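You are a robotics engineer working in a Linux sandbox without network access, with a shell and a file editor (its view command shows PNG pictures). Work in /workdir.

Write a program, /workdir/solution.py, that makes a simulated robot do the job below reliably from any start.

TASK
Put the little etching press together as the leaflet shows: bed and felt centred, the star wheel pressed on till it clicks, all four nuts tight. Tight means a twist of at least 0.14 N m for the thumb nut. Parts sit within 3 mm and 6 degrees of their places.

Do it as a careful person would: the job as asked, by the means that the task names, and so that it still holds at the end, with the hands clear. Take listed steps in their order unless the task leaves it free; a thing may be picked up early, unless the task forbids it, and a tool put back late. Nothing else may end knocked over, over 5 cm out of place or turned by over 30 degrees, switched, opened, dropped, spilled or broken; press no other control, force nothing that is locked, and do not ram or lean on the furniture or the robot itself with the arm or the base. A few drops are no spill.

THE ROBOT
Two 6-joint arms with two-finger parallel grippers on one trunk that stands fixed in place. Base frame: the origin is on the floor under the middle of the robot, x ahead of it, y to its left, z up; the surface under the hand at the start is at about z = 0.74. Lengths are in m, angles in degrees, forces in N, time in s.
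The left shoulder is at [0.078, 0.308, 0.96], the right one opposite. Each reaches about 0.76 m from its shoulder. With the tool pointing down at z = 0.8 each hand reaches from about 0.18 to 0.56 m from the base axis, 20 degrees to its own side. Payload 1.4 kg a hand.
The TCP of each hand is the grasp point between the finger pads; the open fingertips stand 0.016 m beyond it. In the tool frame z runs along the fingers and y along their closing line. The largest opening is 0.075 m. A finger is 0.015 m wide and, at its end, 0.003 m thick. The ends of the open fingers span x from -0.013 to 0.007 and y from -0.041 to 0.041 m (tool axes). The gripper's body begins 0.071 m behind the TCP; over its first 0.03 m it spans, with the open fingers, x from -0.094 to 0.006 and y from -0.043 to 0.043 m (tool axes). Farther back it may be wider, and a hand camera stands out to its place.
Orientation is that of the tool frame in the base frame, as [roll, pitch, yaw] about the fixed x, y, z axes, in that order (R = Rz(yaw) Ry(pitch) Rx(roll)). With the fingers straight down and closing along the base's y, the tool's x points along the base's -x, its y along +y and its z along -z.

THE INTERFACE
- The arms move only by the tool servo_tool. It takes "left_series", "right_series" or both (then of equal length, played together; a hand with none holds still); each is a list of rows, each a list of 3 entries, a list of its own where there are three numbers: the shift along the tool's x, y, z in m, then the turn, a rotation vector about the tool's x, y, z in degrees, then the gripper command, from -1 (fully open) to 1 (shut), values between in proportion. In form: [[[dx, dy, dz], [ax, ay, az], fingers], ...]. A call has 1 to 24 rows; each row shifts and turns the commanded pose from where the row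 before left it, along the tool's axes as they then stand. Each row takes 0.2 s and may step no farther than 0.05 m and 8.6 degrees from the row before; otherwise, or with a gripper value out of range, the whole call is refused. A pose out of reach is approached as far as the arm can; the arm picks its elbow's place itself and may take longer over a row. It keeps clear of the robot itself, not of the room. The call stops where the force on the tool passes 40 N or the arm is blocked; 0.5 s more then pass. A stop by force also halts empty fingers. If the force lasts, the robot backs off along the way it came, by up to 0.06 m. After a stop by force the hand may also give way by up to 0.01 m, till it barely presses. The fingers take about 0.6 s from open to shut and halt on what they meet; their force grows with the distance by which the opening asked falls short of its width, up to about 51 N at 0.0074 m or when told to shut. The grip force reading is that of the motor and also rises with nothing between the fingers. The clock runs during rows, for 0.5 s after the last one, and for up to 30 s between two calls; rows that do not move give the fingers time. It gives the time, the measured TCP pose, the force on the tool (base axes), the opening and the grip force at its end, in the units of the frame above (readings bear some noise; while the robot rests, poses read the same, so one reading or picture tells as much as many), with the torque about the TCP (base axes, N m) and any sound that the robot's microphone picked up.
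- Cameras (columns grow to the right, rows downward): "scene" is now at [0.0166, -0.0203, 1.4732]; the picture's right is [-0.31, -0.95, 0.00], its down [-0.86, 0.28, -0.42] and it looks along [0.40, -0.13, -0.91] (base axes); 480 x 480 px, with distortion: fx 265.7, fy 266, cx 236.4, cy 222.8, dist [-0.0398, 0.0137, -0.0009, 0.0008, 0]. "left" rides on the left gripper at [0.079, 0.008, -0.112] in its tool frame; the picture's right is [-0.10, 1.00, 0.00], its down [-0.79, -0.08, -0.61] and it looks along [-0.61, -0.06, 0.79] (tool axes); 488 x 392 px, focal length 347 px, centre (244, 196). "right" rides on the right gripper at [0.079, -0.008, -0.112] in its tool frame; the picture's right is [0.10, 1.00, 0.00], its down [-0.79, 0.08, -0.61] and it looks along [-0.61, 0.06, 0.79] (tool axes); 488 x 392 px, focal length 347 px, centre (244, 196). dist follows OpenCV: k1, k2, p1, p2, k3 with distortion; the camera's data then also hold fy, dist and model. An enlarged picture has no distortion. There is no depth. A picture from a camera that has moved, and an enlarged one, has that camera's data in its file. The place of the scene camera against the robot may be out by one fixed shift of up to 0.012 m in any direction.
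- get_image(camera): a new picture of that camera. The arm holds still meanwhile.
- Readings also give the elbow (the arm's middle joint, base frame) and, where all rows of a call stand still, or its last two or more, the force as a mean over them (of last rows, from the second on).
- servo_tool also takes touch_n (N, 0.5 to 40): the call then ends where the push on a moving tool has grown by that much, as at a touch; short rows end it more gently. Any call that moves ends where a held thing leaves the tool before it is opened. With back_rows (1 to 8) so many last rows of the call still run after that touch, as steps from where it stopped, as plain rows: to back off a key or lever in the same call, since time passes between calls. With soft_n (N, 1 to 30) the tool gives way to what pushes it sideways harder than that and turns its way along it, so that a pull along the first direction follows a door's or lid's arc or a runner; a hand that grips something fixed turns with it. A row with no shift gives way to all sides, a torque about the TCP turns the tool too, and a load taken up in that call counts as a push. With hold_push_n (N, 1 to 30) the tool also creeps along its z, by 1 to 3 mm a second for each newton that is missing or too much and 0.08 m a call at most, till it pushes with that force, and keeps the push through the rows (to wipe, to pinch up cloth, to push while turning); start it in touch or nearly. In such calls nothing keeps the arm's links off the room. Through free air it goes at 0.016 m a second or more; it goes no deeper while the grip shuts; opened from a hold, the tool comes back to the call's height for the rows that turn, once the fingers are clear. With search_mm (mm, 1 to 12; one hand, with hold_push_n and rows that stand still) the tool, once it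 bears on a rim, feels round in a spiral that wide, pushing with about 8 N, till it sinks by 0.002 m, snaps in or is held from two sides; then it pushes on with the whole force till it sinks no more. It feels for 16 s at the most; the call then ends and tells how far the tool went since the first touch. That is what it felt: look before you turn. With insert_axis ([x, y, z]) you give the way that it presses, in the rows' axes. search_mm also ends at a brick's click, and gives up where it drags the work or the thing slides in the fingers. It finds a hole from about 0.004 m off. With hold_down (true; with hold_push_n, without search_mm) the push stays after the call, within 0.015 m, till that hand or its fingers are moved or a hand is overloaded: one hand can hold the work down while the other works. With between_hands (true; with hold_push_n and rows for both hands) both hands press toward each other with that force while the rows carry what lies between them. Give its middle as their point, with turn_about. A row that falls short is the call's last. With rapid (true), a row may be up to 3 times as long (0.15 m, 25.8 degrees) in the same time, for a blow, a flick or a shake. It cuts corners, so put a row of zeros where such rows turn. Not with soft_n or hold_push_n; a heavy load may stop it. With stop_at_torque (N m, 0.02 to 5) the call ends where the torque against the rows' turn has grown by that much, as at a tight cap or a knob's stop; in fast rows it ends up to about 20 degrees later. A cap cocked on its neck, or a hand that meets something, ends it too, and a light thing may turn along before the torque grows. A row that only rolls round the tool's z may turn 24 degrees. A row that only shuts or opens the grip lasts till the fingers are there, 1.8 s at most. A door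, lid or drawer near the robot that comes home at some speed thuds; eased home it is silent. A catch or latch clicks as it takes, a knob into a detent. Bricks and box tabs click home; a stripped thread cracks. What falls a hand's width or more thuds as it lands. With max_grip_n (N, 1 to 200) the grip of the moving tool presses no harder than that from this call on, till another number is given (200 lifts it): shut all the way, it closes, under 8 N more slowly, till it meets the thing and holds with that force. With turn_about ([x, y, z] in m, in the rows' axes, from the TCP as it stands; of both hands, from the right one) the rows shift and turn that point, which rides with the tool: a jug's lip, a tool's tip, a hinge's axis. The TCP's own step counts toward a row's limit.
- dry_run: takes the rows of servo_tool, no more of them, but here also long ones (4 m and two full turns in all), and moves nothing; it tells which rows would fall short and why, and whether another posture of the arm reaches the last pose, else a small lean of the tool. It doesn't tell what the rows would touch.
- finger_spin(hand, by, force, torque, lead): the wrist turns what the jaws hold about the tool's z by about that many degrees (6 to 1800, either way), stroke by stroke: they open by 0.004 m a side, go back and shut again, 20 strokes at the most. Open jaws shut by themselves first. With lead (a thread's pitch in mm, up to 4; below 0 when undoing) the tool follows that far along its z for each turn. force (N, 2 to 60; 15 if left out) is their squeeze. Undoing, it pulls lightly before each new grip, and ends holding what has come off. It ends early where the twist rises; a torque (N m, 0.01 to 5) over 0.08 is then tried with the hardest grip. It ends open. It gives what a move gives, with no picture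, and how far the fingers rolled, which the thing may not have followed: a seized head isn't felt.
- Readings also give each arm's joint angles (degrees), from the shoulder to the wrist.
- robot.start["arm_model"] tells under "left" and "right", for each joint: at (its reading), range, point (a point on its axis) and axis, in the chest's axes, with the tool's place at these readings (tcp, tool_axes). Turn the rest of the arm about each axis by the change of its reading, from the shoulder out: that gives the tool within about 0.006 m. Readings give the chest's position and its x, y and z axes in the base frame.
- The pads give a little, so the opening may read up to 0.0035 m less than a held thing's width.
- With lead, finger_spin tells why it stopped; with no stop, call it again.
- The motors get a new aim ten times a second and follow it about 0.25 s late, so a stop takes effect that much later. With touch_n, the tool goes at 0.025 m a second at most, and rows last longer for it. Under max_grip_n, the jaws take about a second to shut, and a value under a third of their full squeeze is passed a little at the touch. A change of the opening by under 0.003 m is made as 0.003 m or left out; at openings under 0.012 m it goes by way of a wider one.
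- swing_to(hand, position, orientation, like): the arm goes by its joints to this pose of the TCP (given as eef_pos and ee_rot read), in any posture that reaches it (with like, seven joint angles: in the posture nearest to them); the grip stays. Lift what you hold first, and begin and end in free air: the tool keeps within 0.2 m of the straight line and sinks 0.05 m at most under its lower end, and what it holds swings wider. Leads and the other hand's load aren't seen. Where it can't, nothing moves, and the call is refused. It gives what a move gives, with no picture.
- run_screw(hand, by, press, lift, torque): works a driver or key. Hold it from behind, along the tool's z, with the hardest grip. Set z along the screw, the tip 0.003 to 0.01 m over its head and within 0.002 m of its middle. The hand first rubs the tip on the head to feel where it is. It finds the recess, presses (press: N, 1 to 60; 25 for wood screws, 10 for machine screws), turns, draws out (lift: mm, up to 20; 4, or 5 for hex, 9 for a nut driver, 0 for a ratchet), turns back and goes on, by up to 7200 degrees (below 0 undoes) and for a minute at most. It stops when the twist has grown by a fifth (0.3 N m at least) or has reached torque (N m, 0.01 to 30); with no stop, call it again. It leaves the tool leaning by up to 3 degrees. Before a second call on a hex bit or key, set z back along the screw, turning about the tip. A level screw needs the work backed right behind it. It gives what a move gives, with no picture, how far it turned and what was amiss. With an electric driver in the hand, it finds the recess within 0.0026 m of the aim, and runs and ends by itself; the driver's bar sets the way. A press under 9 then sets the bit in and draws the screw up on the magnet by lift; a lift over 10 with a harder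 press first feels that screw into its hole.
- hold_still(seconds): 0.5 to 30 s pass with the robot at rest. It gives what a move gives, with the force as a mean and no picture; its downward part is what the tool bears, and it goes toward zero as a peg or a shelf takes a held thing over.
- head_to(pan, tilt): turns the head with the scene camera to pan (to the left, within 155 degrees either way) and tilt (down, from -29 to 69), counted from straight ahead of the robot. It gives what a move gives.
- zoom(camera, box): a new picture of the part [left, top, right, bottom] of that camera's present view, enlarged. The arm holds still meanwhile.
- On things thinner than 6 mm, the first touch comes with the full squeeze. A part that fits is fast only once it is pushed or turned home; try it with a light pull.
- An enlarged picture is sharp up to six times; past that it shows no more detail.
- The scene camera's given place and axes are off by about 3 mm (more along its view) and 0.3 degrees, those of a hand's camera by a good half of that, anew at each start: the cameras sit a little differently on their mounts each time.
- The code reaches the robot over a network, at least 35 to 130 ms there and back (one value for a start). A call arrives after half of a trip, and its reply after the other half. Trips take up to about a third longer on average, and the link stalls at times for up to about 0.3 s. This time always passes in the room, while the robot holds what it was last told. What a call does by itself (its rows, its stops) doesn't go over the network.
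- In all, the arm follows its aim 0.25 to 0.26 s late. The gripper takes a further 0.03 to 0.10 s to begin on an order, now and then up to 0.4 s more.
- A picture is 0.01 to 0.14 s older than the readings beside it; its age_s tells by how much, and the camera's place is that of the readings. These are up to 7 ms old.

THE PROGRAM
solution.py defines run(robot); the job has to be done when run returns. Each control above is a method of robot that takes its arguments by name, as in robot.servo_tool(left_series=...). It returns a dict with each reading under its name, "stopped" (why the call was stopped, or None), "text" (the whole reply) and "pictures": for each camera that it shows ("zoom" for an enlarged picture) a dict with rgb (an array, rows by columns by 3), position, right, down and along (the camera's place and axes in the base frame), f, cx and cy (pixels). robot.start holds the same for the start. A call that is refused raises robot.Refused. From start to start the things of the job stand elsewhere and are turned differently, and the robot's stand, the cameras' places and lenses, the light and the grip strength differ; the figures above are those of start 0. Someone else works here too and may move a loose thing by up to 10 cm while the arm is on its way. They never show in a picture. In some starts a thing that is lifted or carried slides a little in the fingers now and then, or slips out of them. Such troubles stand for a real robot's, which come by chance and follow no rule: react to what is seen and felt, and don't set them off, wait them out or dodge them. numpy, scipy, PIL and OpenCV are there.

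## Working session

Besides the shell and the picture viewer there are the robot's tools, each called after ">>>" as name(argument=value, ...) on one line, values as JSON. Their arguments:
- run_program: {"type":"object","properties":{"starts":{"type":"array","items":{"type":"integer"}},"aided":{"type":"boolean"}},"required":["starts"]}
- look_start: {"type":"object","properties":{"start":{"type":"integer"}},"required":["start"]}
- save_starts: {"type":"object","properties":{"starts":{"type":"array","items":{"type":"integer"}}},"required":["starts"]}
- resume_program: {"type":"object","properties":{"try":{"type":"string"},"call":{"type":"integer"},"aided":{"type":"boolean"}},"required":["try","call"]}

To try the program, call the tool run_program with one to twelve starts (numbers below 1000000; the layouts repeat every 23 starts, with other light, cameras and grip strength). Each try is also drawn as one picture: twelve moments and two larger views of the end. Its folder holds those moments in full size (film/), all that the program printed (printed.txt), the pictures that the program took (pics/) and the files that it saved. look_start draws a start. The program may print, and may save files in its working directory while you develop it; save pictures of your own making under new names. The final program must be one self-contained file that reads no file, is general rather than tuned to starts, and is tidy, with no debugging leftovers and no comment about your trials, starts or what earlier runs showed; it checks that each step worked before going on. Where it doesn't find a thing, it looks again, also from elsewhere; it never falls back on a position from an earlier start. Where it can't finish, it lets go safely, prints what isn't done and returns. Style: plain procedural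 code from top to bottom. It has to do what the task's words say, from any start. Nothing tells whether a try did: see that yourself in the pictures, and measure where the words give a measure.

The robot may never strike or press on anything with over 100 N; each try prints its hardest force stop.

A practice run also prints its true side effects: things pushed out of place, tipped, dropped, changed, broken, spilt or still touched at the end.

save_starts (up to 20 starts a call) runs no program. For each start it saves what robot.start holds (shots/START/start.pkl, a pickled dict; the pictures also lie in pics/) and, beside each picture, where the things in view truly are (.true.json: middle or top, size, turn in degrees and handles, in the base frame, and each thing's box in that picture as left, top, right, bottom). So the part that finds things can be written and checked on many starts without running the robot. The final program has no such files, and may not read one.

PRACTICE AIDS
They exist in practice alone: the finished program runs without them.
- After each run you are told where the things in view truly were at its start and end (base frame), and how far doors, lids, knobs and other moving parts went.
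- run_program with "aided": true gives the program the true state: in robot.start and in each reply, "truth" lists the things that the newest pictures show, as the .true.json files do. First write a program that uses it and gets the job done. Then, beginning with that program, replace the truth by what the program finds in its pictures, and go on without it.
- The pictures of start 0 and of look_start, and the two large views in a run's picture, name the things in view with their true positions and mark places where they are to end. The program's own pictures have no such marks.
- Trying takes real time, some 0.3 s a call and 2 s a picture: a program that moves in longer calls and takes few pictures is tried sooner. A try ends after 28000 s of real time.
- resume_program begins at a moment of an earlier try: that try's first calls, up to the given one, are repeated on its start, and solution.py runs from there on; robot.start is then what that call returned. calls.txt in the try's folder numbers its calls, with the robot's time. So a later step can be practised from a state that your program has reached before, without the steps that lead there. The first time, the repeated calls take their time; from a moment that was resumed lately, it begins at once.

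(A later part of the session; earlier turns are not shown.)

```bash
cd /workdir; awk -F'[][ ]' '$2>=380 && $2<=1200' runs/049_start41/printed.txt | grep -v " look \|servo\|swing" | cut -c1-190 | head -150
```

```text
[380 t737] grip drive right True cost 17.7 open 29.4 hold [   0.  -11.   12. -122.  122.   11.] lean 10 
[381 t740]    slide right miss [ 1.4  0.5  7.5  0.2 -0.5 -0.1] F [ 0.9 -0.2 -5.7]
[382 t740]    see right drive True 0.71 n317 s2.2 [ 2.3 -0.2 -2.3  0.  -0.7 -0.2] 
[385 t747] follow_base () [439.  83. 744.  -0.   0.  -1.]
[385 t747]    see right base True 0.70 n617 s1.7 [-0.3 -0.8  1.6 -0.  -0.  -0.1] 
[385 t747]    see right cheek True 0.78 n381 s2.7 [ 0.   0.  -0.6 -0.1  0.1  0.3] 
[385 t747]    see right cheek True 0.71 n93 s1.3 [ 0.2  0.6 -0.9  0.1  0.   0.1] 
[385 t747]    see right drive True 0.65 n281 s2.6 [ 0.2  0.4 -0.7 -0.5  0.   0. ] 
[385 t747] measure True drive miss [ 12.6   1.3 -90.4   1.3   0.   -0.7] in hand [ -10.   -0.   14.  123. -122.  -10.] 
[386 t751] arrive [ 3.3 -1.5  4.1 -0.1 -1.  -0.3] 
[387 t751] follow_base () [437.  85. 744.  -0.   0.  -1.]
[387 t751]    see right base True 0.67 n694 s1.1 [-0.  -0.1  0.6  0.  -0.1 -0.1] 
[387 t751]    see right cheek True 0.80 n346 s1.6 [ 0.3  0.5 -1.2 -0.   0.1  0.2] 
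[387 t751]    see right cheek True 0.72 n108 s2.9 [ 0.7  1.9 -2.9 -0.  -0.1 -0.2] 
[387 t751]    see right drive True 0.70 n289 s0.6 [ 1.   0.  -1.6 -1.9 -0.1 -1. ] 
[388 t751]    see scene base True 0.74 n317 s1.8 [-3.5 -2.8  4.8  0.  -0.  -0.2] 
[388 t751]    see scene cheek True 0.78 n77 s1.7 [ 1.1 -0.1 -3.3  0.1 -0.   0.2] 
[388 t751]    see scene cheek True 0.78 n100 s1.1 [ 5.   1.5 -8.  -0.  -0.   0.1] 
[388 t751]    see scene drive False 0.00 n0  
[388 t751] measure True drive miss [  1.1   1.4 -92.4   7.7   0.    0.7] in hand [ -10.   -0.   16.  122. -122.  -13.] 
[389 t755] arrive [ 0.8  1.5  0.2  0.3 -0.1 -0. ] 
[390 t755]    see right base True 0.67 n700 s1.1 [-0.5 -0.3  0.7  0.1  0.   0.1] 
[390 t755]    see right cheek True 0.80 n368 s1.8 [ 0.1  0.1 -0.8 -0.   0.1  0.2] 
[390 t755]    see right cheek True 0.76 n101 s2.7 [ 0.6  1.6 -2.4 -0.  -0.1 -0.2] 
[390 t755]    see right drive True 0.69 n295 s0.4 [ 0.1  0.2 -0.3  0.   0.   0. ] 
[391 t755]    see scene base True 0.74 n338 s0.7 [-3.1 -0.9  5.3 -0.  -0.  -0. ] 
[391 t755]    see scene cheek True 0.78 n90 s1.1 [ 0.4 -0.  -1.4  0.  -0.   0.1] 
[391 t755]    see scene cheek True 0.80 n85 s0.7 [ 3.9  1.1 -6.7 -0.1 -0.   0. ] 
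[391 t755]    see scene drive False 0.00 n0  
[391 t755] measure True drive miss [  1.7   3.3 -90.1   6.4   0.   -0. ] in hand [ -10.   -0.   16.  122. -122.  -14.] 
[392 t758] arrive [ 0.9  2.7  2.2  0.2 -0.  -0.1] 
[393 t760] arrive [-0.3  0.4 -1.4  0.2 -0.1 -0.1] 
[393 t760] line_up miss [ -0.3   1.7 -92.4   6.2   0.   -0.1] 
[394 t765] creep None [-2.1  0.7 -0.   0.2  0.2  0.3] F [ 4.4  5.  -3. ] 
[395 t765]    see right base True 0.67 n550 s2.7 [ 1.4 -1.6  2.4  0.2 -0.1 -0.3] 
[395 t765]    see right cheek True 0.79 n491 s3.6 [-0.1 -0.6  0.   0.2  0.1  0.3] 
[395 t765]    see right cheek True 0.81 n81 s1.9 [ 0.4  0.3 -0.4  0.  -0.  -0.2] 
[395 t765]    see right drive True 0.65 n268 s0.5 [-0.2 -0.3  0.1 -0.1  0.   0. ] 
[396 t765]    see scene base True 0.73 n360 s0.9 [-2.7 -0.7  4.9  0.  -0.1 -0.1] 
[396 t765]    see scene cheek True 0.83 n46 s0.7 [ 2.   0.1 -3.4  0.1  0.   0. ] 
[396 t765]    see scene cheek True 0.81 n55 s0.9 [ 5.   1.7 -8.7 -0.  -0.   0.1] 
[396 t765]    see scene drive False 0.00 n0  
[396 t765] measure True drive miss [  0.4  -0.1 -68.6   0.4   0.    0. ] in hand [ -10.   -0.   16.  122. -122.  -14.] 
[396 t765] enter True side 1 miss [  0.4  -0.1 -68.6   0.4   0.    0. ] cpu4
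[397 t769]    slide right miss [-1.6  0.5 -6.3 -0.3 -0.3  0.1] F [-1.6 -0.1 -0.8]
[399 t770]    see right base True 0.68 n557 s2.2 [-0.2 -0.8  0.7 -0.2  0.1 -0.1] 
[399 t770]    see right cheek True 0.79 n603 s3.3 [-0.5 -0.3 -0.3  0.   0.1 -0.2] 
[399 t770]    see right cheek True 0.84 n104 s2.9 [ 0.5  0.3 -0.  -0.1 -0.1 -0.2] 
[399 t770]    see right drive True 0.67 n162 s0.8 [-0.5 -1.5  1.8 -1.7  0.  -1.2] 
[400 t770]    see scene base True 0.74 n361 s0.9 [-3.  -0.7  4.9 -0.1  0.   0.1] 
[400 t770]    see scene cheek True 0.75 n48 s1.4 [-1.1 -0.3  1.   0.1 -0.   0. ] 
[400 t770]    see scene cheek True 0.64 n48 s0.9 [-0.2 -0.  -0.3  0.  -0.   0. ] 
[400 t770]    see scene drive False 0.00 n0  
[400 t770] measure True drive miss [ -0.4   1.  -37.7   1.4   0.    0.9] in hand [  -9.   -0.   14.  121. -121.  -16.] 
[401 t772]    slide right miss [-0.5  0.9  1.3  0.2  0.   0.7] F [ 3.1  4.7 -4.3]
[402 t772]    see right base True 0.67 n507 s1.6 [-0.1 -0.2  1.1 -0.1 -0.   0.1] 
[402 t772]    see right cheek True 0.78 n624 s3.3 [-0.6 -0.3 -0.2  0.1  0.1  0. ] 
[402 t772]    see right cheek True 0.85 n77 s2.5 [ 0.3  0.1  0.2 -0.  -0.1 -0.2] 
[402 t772]    see right drive True 0.67 n159 s0.1 [-0.  -0.1  0.1  0.  -0.  -0. ] 
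[403 t772]    see scene base True 0.73 n356 s1.1 [-2.8 -0.5  4.7  0.   0.   0.1] 
[403 t772]    see scene cheek True 0.73 n37 s1.1 [-1.5 -0.4  2.1  0.  -0.   0. ] 
[403 t772]    see scene cheek False 0.76 n16 s0.4 [ 2.4  0.6 -4.  -0.  -0.   0. ] 
[403 t772]    see scene drive False 0.00 n0  
[403 t772] measure True drive miss [  0.3   1.2 -28.1   0.3   0.    0.7] in hand [  -8.   -0.   14.  121. -121.  -16.] 
[403 t772] lower True drop 30.0 miss [  0.3   1.2 -28.1   0.3   0.    0.7] cpu5
[406 t777]    slide right miss [-4.2 -2.  -1.6 -0.8  1.1 -0.3] F [ 2.2  3.8 -1.5]
[407 t779]    slide right miss [ 2.5  0.3  0.4  0.4 -0.1 -0.1] F [ 2.9  1.6 -1. ]
[408 t779]    see right base True 0.66 n267 s2.1 [-1.5  0.2 -0.7  0.   0.1  0.1] 
[408 t779] follow_base () [436.  83. 744.  -0.   0.  -1.]
[408 t779]    see right cheek True 0.77 n452 s3.1 [-0.1 -0.6 -0.5 -0.1  0.1 -0. ] 
[408 t779]    see right cheek True 0.82 n340 s1.4 [ 0.2  0.8 -0.7 -0.   0.1 -0. ] 
[408 t779]    see right drive True 0.72 n90 s1.6 [ 0.4 -1.9  2.2 -1.1  0.  -0.6] 
[409 t779]    see scene base True 0.73 n474 s3.2 [-3.7 -0.3  6.7 -0.1  0.2 -0.4] 
[409 t779]    see scene cheek True 0.77 n126 s1.2 [ 0.2 -0.5 -0.6  0.  -0.   0. ] 
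[409 t779]    see scene cheek True 0.70 n128 s1.8 [ 0.5  0.6 -1.1 -0.1 -0.1 -0.2] 
[409 t779]    see scene drive True 0.85 n40 s0.7 [-2.6 -0.3  4.9  0.1 -0.  -0. ] 
[409 t779] measure True drive miss [-0.2  1.5 -0.6  1.1  0.   0.5] in hand  
[409 t779] release 0 [('drive', array([ 0. ,  1.5,  0. ,  0. ,  0. , -0. ]))] 
[409 t779] checkpoint drive
[413 t794]    see right wheel True 0.71 n379 s2.2 [-7.6  4.8 -4.2 -0.4  0.2  0.2] 
[414 t796]    slide right miss [-1.7 -0.   1.3 -0.   0.3  0.1] F [ 1.  -0.2  0.7]
[415 t798] arrive [-4.6 -0.8 -1.7 -0.2  1.3  0.5] 
[416 t798]    see right wheel True 0.70 n366 s1.3 [ 0.1 -0.8 -0.9  0.1 -0.1 -0.1] 
[417 t801] arrive [ 0.5  1.  -0.3  0.  -0.  -0.1] 
[418 t803] arrive [-0.3  0.2 -0.  -0.1 -0.   0. ] 
[419 t805]    slide right miss [ 0.2 -0.6 -0.4 -0.1  0.2 -0.1] F [ 0.4 -0.3  1.1]
[420 t806] grip wheel right True cost 9.6 open 20.4 hold [  -0.   -0.   34. -157.  -65.  -28.] lean 20 
[421 t808]    slide right miss [-0.2  0.8  4.8 -0.1 -0.3  0.1] F [ 1.5 -0.3 -3.1]
[422 t808]    see right wheel True 0.79 n269 s1.5 [-0.3  1.4  0.1 -0.3  0.2  0. ] 
[424 t811]    see right wheel True 0.74 n267 s0.3 [ 0.   0.1  0.2  0.  -0.   0. ] 
[425 t813]    slide right miss [ 0.1 -0.2 -0.8  0.3 -0.   0.1] F [-0.2 -0.1  0.6]
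[426 t815]    slide right miss [-0.2 -2.1 -1.8 -0.9  0.1 -0.1] F [-2.4  0.8  5.1]
[429 t820]    slide right miss [-1.1  0.7  4.5  0.   0.1 -0.1] F [-0.4 -1.  -2.2]
[430 t820]    see right wheel True 0.65 n356 s0.9 [-0.9 -0.8 -1.3 -0.8  0.4  0.1] 
[430 t820] put_down [ 456. -404.  740.    0.    0.   30.] 
[430 t820] set_aside True wheel [ 456. -402.  740.   -1.    1.   30.] 
[430 t820] checkpoint wheel
[433 t823]    see right wheel True 0.64 n386 s0.8 [-0.2 -0.2 -1.3  0.1  0.2 -0.1] 
[434 t825]    slide right miss [ 0.2 -0.7 -0.3  0.2  0.1 -0. ] F [-0.8  0.5 -0.6]
[435 t827] arrive [ 0.3 -1.5  0.3  0.1  0.  -0.2] 
[436 t827]    see right wheel True 0.66 n387 s2.7 [-0.4 -1.6 -1.6 -0.1 -0.1 -0.1] 
[437 t829] arrive [ 1.6 -0.2  0.3 -0.5 -0.2  0.4] 
[438 t832] arrive [ 0.4  1.   0.3 -0.1  0.1  0.2] 
[439 t834] arrive [ 0.2 -0.7  0.7 -0.  -0.3 -0.1] 
[440 t836]    slide right miss [-0.5  0.2 -1.2 -0.1  0.3  0.1] F [-0.9 -0.6  1.3]
[441 t837] grip wheel right True cost 9.6 open 20.4 hold [  -0.   -0.   34. -157.  -65.  -28.] lean 20 
[442 t839]    slide right miss [ 0.7 -0.7  5.9 -0.1 -0.2 -0.1] F [ 1.1 -0.5 -3. ]
[443 t839]    see right wheel True 0.73 n266 s0.3 [-0.2 -0.2 -0.4 -0.2 -0.1  0. ] 
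[446 t847]    see right wheel True 0.74 n266 s0.4 [-0.   0.1 -0.2  0.   0.1 -0. ] 
[447 t849]    slide right miss [ 0.5 -0.7 -0.8 -0.1  0.   0.1] F [-0.9 -0.3  0.4]
[448 t851]    slide right miss [ 1.6  1.9 -4.4  0.9 -0.5 -0.2] F [1.6 2.1 5.9]
[451 t855]    slide right miss [-0.1  0.4  4.5 -0.  -0.   0. ] F [ 3.1 -1.  -1.3]
[452 t855]    see right wheel True 0.68 n355 s1.4 [-0.8  0.2  1.9 -0.7  1.3  0.2] 
[452 t855] put_down [ 492. -500.  740.   -0.   -0. -150.] 
[452 t855] set_aside True wheel [ 489. -502.  740.   -2.   -0. -150.] 
[452 t855] checkpoint wheel
[455 t863]    see right wheel True 0.73 n536 s2.3 [ 1.   2.4 -3.   0.  -1.1 -0.1] 
[456 t865]    slide right miss [ 0.5 -1.   5.5 -0.3 -0.5 -0.4] F [ 3.8 -2.  -0.9]
[457 t867] arrive [ 0.2 -0.6  1.6 -0.1  0.  -0.2] 
[458 t867]    see right wheel True 0.73 n486 s1.6 [ 0.1 -0.4 -1.2 -0.   0.2  0.1] 
[459 t870] arrive [ 0.2 -0.1  0.4 -0.2 -0.   0.1] 
[460 t872]    slide right miss [ 1.5  0.8 -0.3 -0.1  0.1  0.1] F [-0.2  0.2  1.7]
[461 t873] grip wheel right True cost 9.6 open 20.6 hold [   3.   -3.   33. -157.   65.   28.] lean 20 
[462 t875]    slide right miss [ 0.6 -0.5  6.  -0.2 -0.4 -0. ] F [-0.4  0.4 -3.4]
[463 t875]    see right wheel True 0.73 n329 s1.7 [-1.1  0.1  0.1 -0.3 -2.  -0. ] 
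[465 t877]    see right wheel True 0.74 n329 s0.8 [-0.7  0.2  0.6  0.1  0.   0. ] 
[466 t878]    slide right miss [-2.7  0.7 -5.   0.5  0.4 -0.1] F [-0.3 -0.9  0.7]
[467 t881]    slide right miss [ 0.1 -0.4 -1.8  0.2 -0.   0.1] F [-2.1  1.7  8.1]
[470 t886]    slide right miss [-1.2  0.6  3.7  0.   0.1  0. ] F [ 0.6 -0.5 -3.2]
[471 t886]    see right wheel True 0.72 n518 s0.8 [-0.7 -0.3 -1.  -0.8  0.  -0.2] 
[471 t886] put_down [ 480. -452.  740.   -0.   -0. -150.] 
[471 t886] set_aside True wheel [ 479. -452.  740.   -0.   -1. -150.] 
[471 t886] checkpoint wheel
[474 t892]    see right wheel True 0.67 n391 s1.5 [-1.2  2.5 -1.5  0.1  0.6  0. ] 
[475 t894]    slide right miss [-0.2  0.5  0.2  0.1  0.2 -0.2] F [-3.1  1.3  1.4]
[476 t896] arrive [ 0.3 -0.5  0.4 -0.   0.   0.4] 
[477 t896]    see right wheel True 0.67 n383 s1.3 [ 0.5 -0.7 -1.  -0.1 -0.2  0. ] 
[478 t898] arrive [-0.1  0.7  0.2  0.  -0.1 -0.1] 
[479 t900]    slide right miss [-0.3  0.4  0.9 -0.1  0.1 -0.1] F [-0.6  0.   1.6]
[480 t901] grip wheel right True cost 9.6 open 20.4 hold [   0.    0.   34.   62. -149.   11.] lean 20 
[481 t903]    slide right miss [ 0.9 -0.7  4.3 -0.1 -0.1 -0. ] F [-0.2 -1.3 -3. ]
[482 t903]    see right wheel True 0.77 n264 s1.1 [ 0.2  1.1 -0.   0.  -0.1 -0.3] 
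[485 t912]    see right wheel True 0.74 n265 s0.5 [-0.1 -0.   0.2  0.1  0.   0.1] 
[486 t913]    slide right miss [ 0.7  0.6  0.3 -0.2 -0.4 -0.2] F [-3.4  0.4  1. ]
[487 t915]    slide right miss [-0.1  1.8 -4.3  1.  -0.8 -0.6] F [-2.9  2.2  9.5]
[490 t920]    slide right miss [-1.8  0.2  5.   0.   0.4  0. ] F [ 0.3  0.6 -3.4]
[491 t920]    see right wheel True 0.60 n359 s1.1 [-1.5  0.2  1.3 -0.6  0.9  0.2] 
[491 t920] put_down [ 408. -404.  740.    0.    0.   30.] 
[491 t920] set_aside True wheel [ 406. -406.  740.   -0.    1.   31.] 
[491 t920] checkpoint wheel
```

```bash
cd /workdir; awk -F'[][ ]' '$2>=409 && $2<=1300' runs/049_start41/printed.txt | grep "grip \|set_aside\|TROUBLE\|checkpoint base\|press\|release\|draw\|place\|shift" | cut -c1-170 | head -120; cat src/75*
```

```text
[409 t779] release 0 [('drive', array([ 0. ,  1.5,  0. ,  0. ,  0. , -0. ]))] 
[420 t806] grip wheel right True cost 9.6 open 20.4 hold [  -0.   -0.   34. -157.  -65.  -28.] lean 20 
[430 t820] set_aside True wheel [ 456. -402.  740.   -1.    1.   30.] 
[441 t837] grip wheel right True cost 9.6 open 20.4 hold [  -0.   -0.   34. -157.  -65.  -28.] lean 20 
[452 t855] set_aside True wheel [ 489. -502.  740.   -2.   -0. -150.] 
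[461 t873] grip wheel right True cost 9.6 open 20.6 hold [   3.   -3.   33. -157.   65.   28.] lean 20 
[471 t886] set_aside True wheel [ 479. -452.  740.   -0.   -1. -150.] 
[480 t901] grip wheel right True cost 9.6 open 20.4 hold [   0.    0.   34.   62. -149.   11.] lean 20 
[491 t920] set_aside True wheel [ 406. -406.  740.   -0.    1.   31.] 
[501 t940] grip wheel right True cost 9.6 open 20.4 hold [  -0.   -0.   34. -157.  -65.  -28.] lean 20 
[511 t952] set_aside True wheel [ 405. -486.  740.   -1.    1.   30.] 
[521 t966] grip wheel right True cost 9.6 open 20.4 hold [  -0.   -0.   34. -157.  -65.  -28.] lean 20 
[531 t978] set_aside True wheel [ 405. -390.  740.   -0.    1.   61.] 
[540 t994] grip wheel right True cost 9.6 open 20.4 hold [ -3.   3.  33.  62. 149. -11.] lean 20 
[550 t1008] set_aside True wheel [ 429. -477.  740.   -1.    0.   -0.] 
[559 t1023] grip wheel right True cost 9.6 open 20.3 hold [  -0.   -0.   34. -157.  -65.  -28.] lean 19 
[569 t1036] set_aside True wheel [ 430. -474.  740.   -0.    0.   30.] 
[578 t1049] grip wheel right True cost 9.6 open 20.3 hold [  -0.   -0.   34. -157.  -65.  -28.] lean 20 
[588 t1060] set_aside True wheel [ 410. -437.  740.   -1.    0.   30.] 
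[597 t1072] grip wheel right True cost 9.6 open 20.4 hold [  -0.   -0.   34. -157.  -65.  -28.] lean 19 
[607 t1085] set_aside True wheel [ 516. -390.  740.   -1.    0.   30.] 
[607 t1085] TROUBLE no headway with the wheel ['attempt', 'attempt', 'f', 'mount']
[615 t1104] grip wheel right False cost 9.6 open 36.5 hold [  -0.   -0.   34. -157.  -65.  -28.] lean 29 
[615 t1104] set_aside True wheel [ 448. -401.  740.   -1.    0.   30.] 
[625 t1122] grip wheel right True cost 9.6 open 20.4 hold [  -0.   -0.   34. -157.  -65.  -28.] lean 20 
[635 t1135] set_aside True wheel [ 433. -547.  740.   -1.   -0.   -0.] 
[644 t1148] grip wheel right True cost 9.6 open 20.4 hold [  -0.   -0.   34. -157.  -65.  -28.] lean 19 
[655 t1166] set_aside True wheel [ 431. -550.  740.   -2.   -0. -149.] 
[664 t1183] grip wheel right True cost 9.6 open 20.4 hold [   3.   -3.   33. -157.   65.   28.] lean 20 
[675 t1201] set_aside True wheel [ 466. -417.  740.   -0.    1.  120.] 
[684 t1216] grip wheel right True cost 9.6 open 20.4 hold [ -0.   0.  34. 157. -65.  28.] lean 20 
[695 t1234] set_aside True wheel [ 419. -417.  740.   -1.    1.  -90.] 
[705 t1250] grip wheel right True cost 9.6 open 21.0 hold [   3.   -3.   33. -157.   65.   28.] lean 20 
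[716 t1267] set_aside True wheel [ 418. -416.  740.   -0.    1.  120.] 
[726 t1283] grip wheel right True cost 9.6 open 20.4 hold [ -0.   0.  34. 157. -65.  28.] lean 20 
[737 t1301] set_aside True wheel [ 465. -561.  740.   -1.    1.  -59.] 
[748 t1322] grip wheel right True cost 9.6 open 20.4 hold [ -3.  -3.  33. -62. 149.  11.] lean 20 
[757 t1337] set_aside True wheel [ 407. -465.  740.   -1.   -1. -150.] 
[766 t1352] grip wheel right True cost 9.6 open 20.4 hold [   0.    0.   34.   62. -149.   11.] lean 20 
[776 t1364] set_aside True wheel [ 527. -401.  740.   -0.   -1. -150.] 
[785 t1376] grip wheel right True cost 9.6 open 20.4 hold [   0.    0.   34.   62. -149.   11.] lean 21 
[796 t1394] set_aside True wheel [ 455. -464.  740.    0.    1.    1.] 
[796 t1394] TROUBLE no headway with the wheel ['attempt', 'attempt', 'f', 'mount']
[808 t1419] grip wheel right True cost 9.6 open 20.4 hold [ -3.   3.  33.  62. 149. -11.] lean 20 
[817 t1431] set_aside True wheel [ 456. -465.  740.   -1.    0.   30.] 
[827 t1449] grip wheel right True cost 9.6 open 20.4 hold [  -0.   -0.   34. -157.  -65.  -28.] lean 20 
[830 t1453] TROUBLE the wheel slipped out of the right hand ['put_down', 'travel', 'servo', 'lose_load']
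[844 t1475] grip wheel right True cost 9.6 open 20.4 hold [  -0.   -0.   34. -157.  -65.  -28.] lean 20 
[854 t1488] set_aside True wheel [ 507. -500.  740.   -1.    0.   -0.] 
[865 t1507] grip wheel right True cost 9.6 open 20.9 hold [ -3.  -3.  33. -62. 149.  11.] lean 20 
[874 t1518] set_aside True wheel [ 420. -393.  740.   -0.    0.   30.] 
[884 t1536] grip wheel right True cost 9.6 open 20.3 hold [  -0.   -0.   34. -157.  -65.  -28.] lean 20 
[894 t1553] set_aside True wheel [ 431. -441.  740.   -1.   -0. -179.] 
[904 t1573] grip wheel right True cost 9.6 open 20.4 hold [   0.    0.   34.   62. -149.   11.] lean 20 
[915 t1593] set_aside True wheel [ 429. -441.  740.   -0.    1.   31.] 
[924 t1610] grip wheel right True cost 9.6 open 20.4 hold [ -3.   3.  33.  62. 149. -11.] lean 20 
[933 t1620] set_aside True wheel [ 467. -392.  740.   -0.    0.   30.] 
[942 t1636] grip wheel right True cost 9.6 open 20.3 hold [  -0.   -0.   34. -157.  -65.  -28.] lean 20 
[952 t1648] set_aside True wheel [ 495. -488.  740.   -1.   -0.   -0.] 
[963 t1669] grip wheel right True cost 9.6 open 20.4 hold [ -3.  -3.  33. -62. 149.  11.] lean 20 
[973 t1682] set_aside True wheel [ 491. -534.  740.   -0.    0.    0.] 
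[983 t1700] grip wheel right True cost 9.6 open 20.4 hold [  -0.   -0.   34. -157.  -65.  -28.] lean 20 
[994 t1718] set_aside True wheel [ 491. -539.  740.   -2.   -0. -150.] 
[1003 t1736] grip wheel right True cost 9.6 open 20.4 hold [   3.   -3.   33. -157.   65.   28.] lean 20 
[1013 t1750] set_aside True wheel [ 468. -392.  740.   -0.   -0. -120.] 
[1023 t1766] grip wheel right True cost 9.6 open 20.4 hold [   3.   -3.   33. -157.   65.   28.] lean 20 
[1033 t1777] set_aside True wheel [ 517. -392.  740.   -0.   -0. -120.] 
[1033 t1777] TROUBLE no headway with the wheel ['attempt', 'attempt', 'f', 'mount']
[1045 t1802] grip wheel right True cost 9.9 open 20.4 hold [   3.   -3.   33. -157.   65.   28.] lean 20 
[1055 t1818] set_aside True wheel [ 530. -467.  740.    0.    1.  120.] 
[1064 t1835] grip wheel right True cost 9.9 open 20.4 hold [  3.   3.  33. 157.  65. -28.] lean 20 
[1074 t1847] set_aside True wheel [ 526. -464.  740.   -0.    1.   90.] 
[1085 t1867] grip wheel right True cost 10.3 open 20.6 hold [ -3.   3.  33.  62. 149. -11.] lean 20 
[1088 t1872] TROUBLE the wheel slipped out of the right hand ['put_down', 'travel', 'servo', 'lose_load']
[1102 t1895] grip wheel right True cost 10.3 open 20.4 hold [ -3.   3.  33.  62. 149. -11.] lean 20 
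[1112 t1909] set_aside True wheel [ 492. -428.  740.   -1.    0.   -0.] 
[1122 t1928] grip wheel right True cost 10.9 open 20.4 hold [ -3.  -3.  33. -62. 149.  11.] lean 20 
[1132 t1942] set_aside True wheel [ 493. -429.  740.   -0.   -0.  -30.] 
[1142 t1957] grip wheel right True cost 11.5 open 20.4 hold [ -3.  -3.  33. -62. 149.  11.] lean 20 
[1152 t1970] set_aside True wheel [ 467. -391.  740.   -0.    0.    0.] 
[1161 t1983] grip wheel right True cost 15.4 open 20.4 hold [ -3.  -3.  33. -62. 149.  11.] lean 21 
[1171 t1996] set_aside True wheel [ 432. -452.  740.   -1.    0.  -31.] 
[1182 t2014] grip wheel right True cost 13.9 open 20.4 hold [ -2.   2.  36. 144. -60.  53.] lean 40 
[1202 t2049] press 6 None F [ 0.34 -5.72 -1.12] T [ 0.05 -0.05  0.05] moved [ 0.   0.1 -0.4 -0.  -0.4  0. ] lead [ 0.5 -0.1  0.2 -3.2 -3.1  0.2] [ 1.3  1.7  2.   0.4 -0.1
[1203 t2050] press 10 None F [ -4.47 -12.36  -2.07] T [ 0.09 -0.04  0.17] moved [ 0.1  0.1 -0.6  0.2 -0.5  0.1] lead [ 0.7 -0.2 -0.1 -5.6 -5.   0.3] [ 1.1  3.2  2.9  0.5 
[1204 t2051] press 14 None F [  0.7  -14.41  -2.38] T [0.04 0.1  0.11] moved [ 0.3  0.1 -0.7  0.2 -0.5  0.1] lead [ 1.  -0.2 -0.4 -8.  -6.9  0.3] [ 0.9  4.5  3.7  0.6 -0.
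[1218 t2073] press 6 None F [-0.95 -3.37 -2.08] T [-0.1  -0.06 -0.02] moved [ 0.  -0.   0.2 -0.6 -0.6  0. ] lead [ 0.5 -0.1 -0.4 -2.7 -2.9  0.2] [-0.3  1.9  1.2  0.7 -0.1
[1219 t2074] press 10 None F [ 2.88 -5.78 -1.73] T [-0.19  0.01 -0.02] moved [ 0.1 -0.2  0.3 -1.  -0.8  0.1] lead [ 0.7 -0.  -0.5 -4.  -4.5  0.3] [-0.6  3.1  2.1  1.  -0.
[1220 t2076] press 14 None F [ -2.04 -12.34  -2.83] T [-0.04 -0.04  0.01] moved [ 0.3 -0.   0.2 -1.  -0.8  0.1] lead [ 0.9 -0.3 -0.3 -5.4 -6.2  0.3] [-1.2  4.7  1.8  1.  
[1221 t2077] press 18 None F [  3.2  -13.31  -3.03] T [-0.12  0.1  -0.03] moved [ 0.5 -0.1  0.1 -1.  -0.8  0.2] lead [ 1.3 -0.2 -0.5 -6.8 -7.8  0.3] [-1.5  6.2  2.7  1.1 
[1222 t2078] press 22 None F [  1.66 -17.27  -3.46] T [-0.19  0.11  0.  ] moved [ 0.6 -0.1  0.1 -1.2 -0.9  0.2] lead [ 1.7 -0.3 -0.8 -8.1 -9.4  0.2] [-1.6  7.4  3.3  1.3 
[1223 t2079] press 26 None F [ -1.96 -22.3   -3.01] T [-0.09 -0.08 -0.02] moved [ 0.8 -0.1  0.2 -1.5 -0.9  0.2] lead [  1.9  -0.4  -0.9  -9.1 -11.    0.2] [-1.9  8.8  3.5
[1224 t2080] press 30 None F [ -1.92 -27.03  -3.75] T [ 0.17 -0.03 -0.05] moved [ 1.1 -0.2 -0.  -1.4 -0.6  0.3] lead [  2.1  -0.4  -0.9 -10.3 -12.8  -0. ] [-2.  10.9  4.7
[1236 t2098] release 0 [('wheel', array([ 0.,  0., -0., -0.,  0.,  0.]))] 
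[1236 t2098] set_aside False bed [ 646. -205.  760.   -1.   -0.   90.] 
[1246 t2120] grip felt right True cost 34.2 open 53.8 hold [ -1.   0.  15. 180.   0.   0.] lean 0 
[1256 t2131] set_aside True felt [ 558. -232.  755.   -0.    1.   90.] 
[1256 t2131] set_aside False bed [ 646. -205.  760.   -1.   -0.   90.] 
[1268 t2150] grip felt right True cost 36.4 open 53.6 hold [ -1.  -0.  15. 180.   0.   0.] lean 0 
[1278 t2165] set_aside True felt [ 407. -453.  743.   -0.    1.   90.] 
[1278 t2165] set_aside False bed [ 646. -205.  760.   -1.   -0.   90.] 
[1289 t2187] draw_nearer None bed [ 617. -195.  756.   -1.   -2.   54.] 


# ---------------------------------------------------------------- taking and letting go

SQUEEZE = dict(felt=6, nut=25)


def lifted(T, height):
    return shift(height * Z) @ T


def use(arm):
    """Get the other arm out of the way."""
    if not other(arm).load:
        park(other(arm))


def hover_above(arm, tool, opening, least=20):
    """The lowest pose so far over a pose of the tool that it, and what it holds, keeps well clear of everything."""
    heights = np.arange(0, 186, 5)
    poses, things = lifted(tool, heights[:, None]), obstacles(arm)
    room = clearance(gripper_shape(round(opening)), poses, things, 12)
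    if arm.load:
        room = np.minimum(room, clearance(arm.load.shape, poses @ arm.load.T, things, 12))
    margins = leeway(arm, poses)
    in_reach = np.minimum.accumulate(margins) > min(1, margins[0] - 1)
    return poses[np.where(in_reach, room + 10 * heights.clip(max=least), -np.inf).argmax()]


def opening_for(arm, tool, width):
    """How wide to open at a pose of the tool, so as to be about as far from the part as from what is next to it."""
    openings = np.minimum(width + np.array([6, 8, 11, 14, 18]), WIDEST).round().astype(int)
    things, tools = obstacles(arm), np.array([tool] * len(openings))
    rooms = np.array([min(apart(gripper_shape(w), tool[None], shape, T, 9)[0] for shape, T in things) for w in openings])
    over_table = fingertips(tools, openings - 7)[..., 2].min(0) - TABLE
    rooms = np.where(over_table < over_table[0] - 0.5, np.minimum(rooms, over_table), rooms)
    return openings[np.argmax(rooms - openings / 50 - bump_cost(tools, openings - 10).clip(max=15) / 3)]


def note_bump(arm, opening):
    """Remember where the open fingertips were when a grasp failed."""
    world.bumps += list(fingertips(arm.tool, opening - 10).reshape(2, 2, 3).mean(0))


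def come_down(arm, goal):
    """Bring the tool to a pose below it, feeling its way if that is far; False if it is held up."""
    height = spot(arm.tool)[2] - spot(goal)[2]
    if height > 10:
        steer(arm, lifted(goal, height), 1.5)
        if feel_toward(arm, goal, 8, 14):
            return False
    slide(arm, goal)
    return True


def back_off(part, pick):
    """Take the open fingers up from something that they have met on their way to a part."""
    note_bump(pick.arm, pick.arm.opening)
    slide(pick.arm, hover_above(pick.arm, pick.arm.tool, pick.arm.opening))
    loosen(part, six((3, 1), (2, 5)))
    return False


def reach_for(part, pick):
    """Bring the open fingers round a part; False if it is not where it was expected."""
    arm, planned = pick.arm, where(part)

    def target():
        return (where(part) if part is world.base else nearest_twin(part.kind, where(part), planned)) @ pick.hold

    use(arm)
    opening = opening_for(arm, target(), pick.span)
    set_fingers(arm, opening)
    travel(arm, hover_above(arm, target(), opening))
    if part is not world.base:
        loosen(part, six((2, 1), (1, 2)))
    if not look(arm.camera, [part]):
        if not (go_to_see(arm, part) and look(arm.camera, [part])):
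            part.found = part.seated
            search(zoom(arm.camera, np.zeros(2), arm.camera.size), [part], 0.66)
            world.phantoms.append(spot(planned))
            return False
        travel(arm, hover_above(arm, target(), opening))
    if not alike(part.kind, where(part), planned, 14, 12) or leeway(arm, target()) < 0:
        return False
    poses = shift(np.arange(8, spot(arm.tool)[2] - spot(target())[2] + 9, 2.)[:, None] * Z) @ target()
    room = clearance(gripper_shape(round(pick.width - 4)), poses, [(part.shape, where(part))], 5)
    over = 8 + 2 * (np.flatnonzero(room < 4).max(initial=-1) + 1)
    run_up = plan_run_up(arm, target(), Z)
    if not come_down(arm, lifted(target(), over + 14)):
        return back_off(part, pick)
    arrive(arm, lifted(target(), over + 4), run_up)
    look(arm.camera, [part])
    for _ in range(3):
        if arrive(arm, lifted(target(), over - 2), run_up) < 1:
            break
    if feel_toward(arm, target(), 3):
        return back_off(part, pick)
    steer(arm, target(), 1.8, 1)
    pick.closing = (target() @ inverse(pick.hold) @ pick.square)[:3, 1]
    pick.middle = spot(target() @ inverse(pick.hold) @ pick.square, PINCH)
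    return True


def grip(part, pick):
    """Take hold of a part; False if that did not work."""
    arm = pick.arm
    if not reach_for(part, pick):
        return False
    opening = arm.opening
    set_fingers(arm, 0, max_grip_n=SQUEEZE.get(part.kind, 200))
    if not -7 < arm.opening - pick.width < 3:
        note_bump(arm, opening)
        set_fingers(arm, opening)
        slide(arm, hover_above(arm, arm.tool, opening))
        loosen(part, six((5, 1), (3, 10)))
        return False
    attach(part, arm)
    arm.load, arm.width, arm.gripped = part, pick.width, arm.opening
    if part is not world.base:
        middle = spot(inverse(arm.tool), pick.middle)
        part.T = shift(middle * [1, 0, 1]) @ turn(swing(arm.tool[:3, :3].T @ pick.closing, Y)) @ shift(-middle) @ part.T
    loosen(part, np.array([0.8, 1.2, 0.8, 2, 2, 2]))
    return True


def let_go(arm, onto, spare=8):
    """Open the fingers a little; the part stays on the base or (None) in the room."""
    relax(arm)
    part, arm.load = arm.load, None
    attach(part, onto)
    loosen(part, six(1.5, 2))
    set_fingers(arm, min(arm.width + spare, WIDEST))


def withdraw(arm):
    """Take a hand up until it is well clear; empty fingers first go back along themselves where that is freer."""
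    steps = np.arange(3, 31, 3)[:, None]
    up, back = (room_along(arm, solve(arm, shift(steps * way) @ arm.tool), 3, False).min()
                for way in (Z, -arm.tool[:3, 2]))
    if back > up + 1 and not arm.load:
        slide(arm, arm.tool @ shift(-25 * Z), 8)
    slide(arm, hover_above(arm, arm.tool, arm.opening, 30), 6 if arm.load else 8)


def take(part, pick):
    """Grip a part, lift it and see how it sits in the fingers; False if that did not work."""
    if not grip(part, pick):
        return False
    part.source = where(part)
    withdraw(pick.arm)
    unsettle(pick.arm)
    look(pick.arm.camera, [part])
    return True


def put_down(arm, T):
    """Set the load down on the table or a board, at about the pose T."""
    part = arm.load
    travel(arm, lifted(T, 25) @ inverse(part.T))
    look(arm.camera, [part])
    T = nearest_twin(part.kind, T, where(part))
    slide(arm, lifted(T, 8) @ inverse(part.T))
    feel_toward(arm, lifted(T, -4) @ inverse(part.T), 2)
    let_go(arm, None)
    withdraw(arm)
    rest = lying(part.kind, fallen(part, where(part)))[0]
    racked = part.kind in RACKED and spot(where(part))[2] > spot(rest)[2] + 5 and over_board(rest)
    restart(part, where(part) if racked else rest, six((4, 2 if racked else 0.5), (2, 6)))
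    part.found = bool(look(arm.camera, [part]))


def shunned_by_base():
    """The room round the base, as shapes and poses, in which nothing is to be put down."""
    return [(make_shape([box(-135, 135, -125, 85, 0, 150)], 50), where(world.base))]


def set_aside(part, shunned, B, most=np.inf):
    """Try to move a loose part to a free place from which it can best be taken to the base at B.

    False if there is no way to do so that costs less than most.
    """
    places = free_places(part, shunned)
    if not len(places):
        return False
    part.dead_ends.append(where(part))
    onward = onward_costs(part, places, B)
    best = Record(cost=most, pick=None)
    for pick in detour_picks(part, places, onward)[:16]:
        plan = place_plan(pick.arm, part, pick.square, pick.width, places, onward) if pick.cost < best.cost - 3 else None
        if plan and max(pick.cost, pick.own + plan.cost) < best.cost:
            best = Record(cost=max(pick.cost, pick.own + plan.cost), pick=pick)
    if best.pick and take(part, best.pick):
        put_away(best.pick.arm, places, onward)
    return bool(best.pick)


def put_away(arm, places, onward):
    """Put the load down at the best of the places, or else where it came from."""
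    plan = place_plan(arm, arm.load, inverse(arm.load.T), arm.width, places, onward)
    put_down(arm, plan.T if plan else arm.load.source)


def stow(arm):
    """Put the load down where it can best be taken up again."""
    places = free_places(arm.load, shunned_by_base())
    if not len(places):
        return put_down(arm, arm.load.source)
    put_away(arm, places, onward_costs(arm.load, places, where(world.base)))


def loose_parts():
    return [part for part in world.parts[1:] if part.found and part.on is None]


def take_costs(part, places):
    """The cost of reaching a part at each of the places, whatever lies around it."""
    index = np.arange(len(grasps(part.kind).costs))
    return np.min([lying_costs(arm, part.kind, places, index).min(1) for arm in world.arms], axis=0)


def descent(opening, tools):
    """The gripper's shape, and its poses on the way down to these."""
    return gripper_shape(round(opening)), np.concatenate([lifted(tools, height) for height in (0, 15, 35)])


def open_picks(part, B):
    """Ways to take a part, best straight to its seat, if no other loose ones lay around; each with the room it needs."""
    T, found = where(part), []
    for arm in world.arms:
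        for costs in (seat_costs(arm, part.kind, open_seats(part.kind)[0], B), NO_WAY + grasps(part.kind).costs):
            found += picks(arm, part, T, costs, 60, loose_parts())
    return [Record(cost=pick.cost, room=[descent(pick.span + 7, T @ pick.hold[None])]) for pick in found]


def hooks(part):
    """Ways to swing an end of a long, flat part nearer with the shut fingers behind it, each with the room it needs."""
    T, found = where(part), []
    level = inverse(T) @ shift(spot(T)) @ turn(Z, yaw_of(T))
    corners = apply(inverse(level), part.shape.corners)
    half, floor = corners.max(0), ground(spot(T)[None])[0] - spot(T)[2]
    finger_room = make_shape([box(-22, 22, -half[1] - 14, half[1] + 14, -half[2], half[2])], 20)
    for end, side, angle in itertools.product(SIGNS, SIGNS, (27, 36, 45)):
        pivot = shift(-0.55 * end * half[0] * X)
        path = level @ pivot @ turn(Z, -end * side * np.linspace(0, angle, angle // 2)) @ inverse(pivot)
        swings = path @ inverse(level)
        likely = T @ swings[-3:-2]
        nearer = spot(T)[0] - spot(likely[0])[0]
        if nearer <= 0:
            continue
        cost = min(onward_costs(part, likely, where(world.base))[0], 20 + take_costs(part, likely)[0])
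        cost += angle / 8 - nearer / 20
        room = [(part.shape, T @ swings[::-3]), (finger_room, T @ path[-1:] @ shift(end * (half[0] - 22) * X))]
        edge = corners[side * corners[:, 1] > half[1] - 1, 2].max()
        low = max(min(half[2] - 6.5, edge - 3), floor + 1.5)
        for arm, lean, roll in itertools.product(world.arms, range(10, 51, 10), (0, 90, -90)):
            tip = [end * (half[0] - 14), side * (half[1] + 2.5 + (edge - low) * np.tan(lean * RAD)), low]
            tools = path @ shift(tip) @ pointing(90 * side, lean) @ shift([-3 if roll else -7, 0, -16]) @ turn(Z, roll)
            reach = reach_cost(arm, T @ tools, [25 * Z]).max()
            if reach < np.inf and clearance(gripper_shape(0), T @ tools[::2], obstacles(arm, loose_parts())).min() > 0.3:
                found.append(Record(arm=arm, tools=tools, swing=swings[-1], room=room + [descent(0, T @ tools[::4])],
                                    cost=cost + reach + lean / 20 + 4 * bool(roll)))
    return found


def draw_nearer(part, hook):
    """Swing a flat part that is out of reach toward the robot, unless it is not where it was expected."""
    arm, planned = hook.arm, where(part)
    use(arm)
    set_fingers(arm, 0, max_grip_n=15)
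    travel(arm, lifted(planned @ hook.tools[0], 25))
    for height in (14, 8):
        loosen(part, six((2, 1), (1, 2)))
        part.found = bool(look(arm.camera, [part]))
        if not part.found or not alike(part.kind, where(part), planned, 14, 12):
            return
        T = nearest_twin(part.kind, where(part), planned)
        steer(arm, lifted(T @ hook.tools[0], height))
    feel_toward(arm, T @ hook.tools[0], 3)
    follow(arm, T @ hook.tools[1:], touch_n=14)
    withdraw(arm)
    restart(part, T @ hook.swing, six(10, 10))
    part.found = False


def lying_in(room):
    """The loose parts that lie in a room, which is given as shapes with their poses."""
    return [part for part in loose_parts()
            if any(apart(shape, poses, part.shape, where(part), 5).min() < 3 for shape, poses in room)]


def work_free(part, shunned, B, waiting):
    """Set a part aside or draw it nearer, or first one that hinders this and is not waiting; False if nothing works."""
    far = part.kind in RAISED and take_costs(part, where(part)[None])[0] > 4
    if set_aside(part, shunned, B, 55 if far else NO_WAY):
        return True
    plans, tried = hooks(part) if far else open_picks(part, B), list(waiting)
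    for plan in plans:
        plan.hinderers = [neighbour for neighbour in lying_in(plan.room) if neighbour is not part]
        plan.cost += sum(30 if neighbour in waiting else 10 for neighbour in plan.hinderers)
    plans.sort(key=lambda plan: plan.cost)
    for plan in itertools.takewhile(lambda plan: plan.hinderers, plans):
        for neighbour in plan.hinderers:
            if neighbour not in tried and len(waiting) < 2:
                tried.append(neighbour)
                needed = [(shape, T) for shape, poses in plan.room for T in poses]
                if work_free(neighbour, shunned + needed, B, waiting + [part]):
                    return True
    free = [plan for plan in plans if far and not plan.hinderers]
    if not free and set_aside(part, shunned, B):
        return True
    if far and plans:
        draw_nearer(part, (free or plans)[0])
    return far and bool(plans)


def get_at(parts, shunned, B):
    """Do the next thing toward setting one of some parts aside; if there is none, have them looked for anew."""
    if not any(work_free(part, shunned, B, []) for part in parts):
        world.bumps = []
        world.phantoms += [spot(where(part)) for part in parts if part.doubtful]
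        for part in parts:
            part.found = False
        raise Trouble(f'no way to take the {parts[0].kind}')
```

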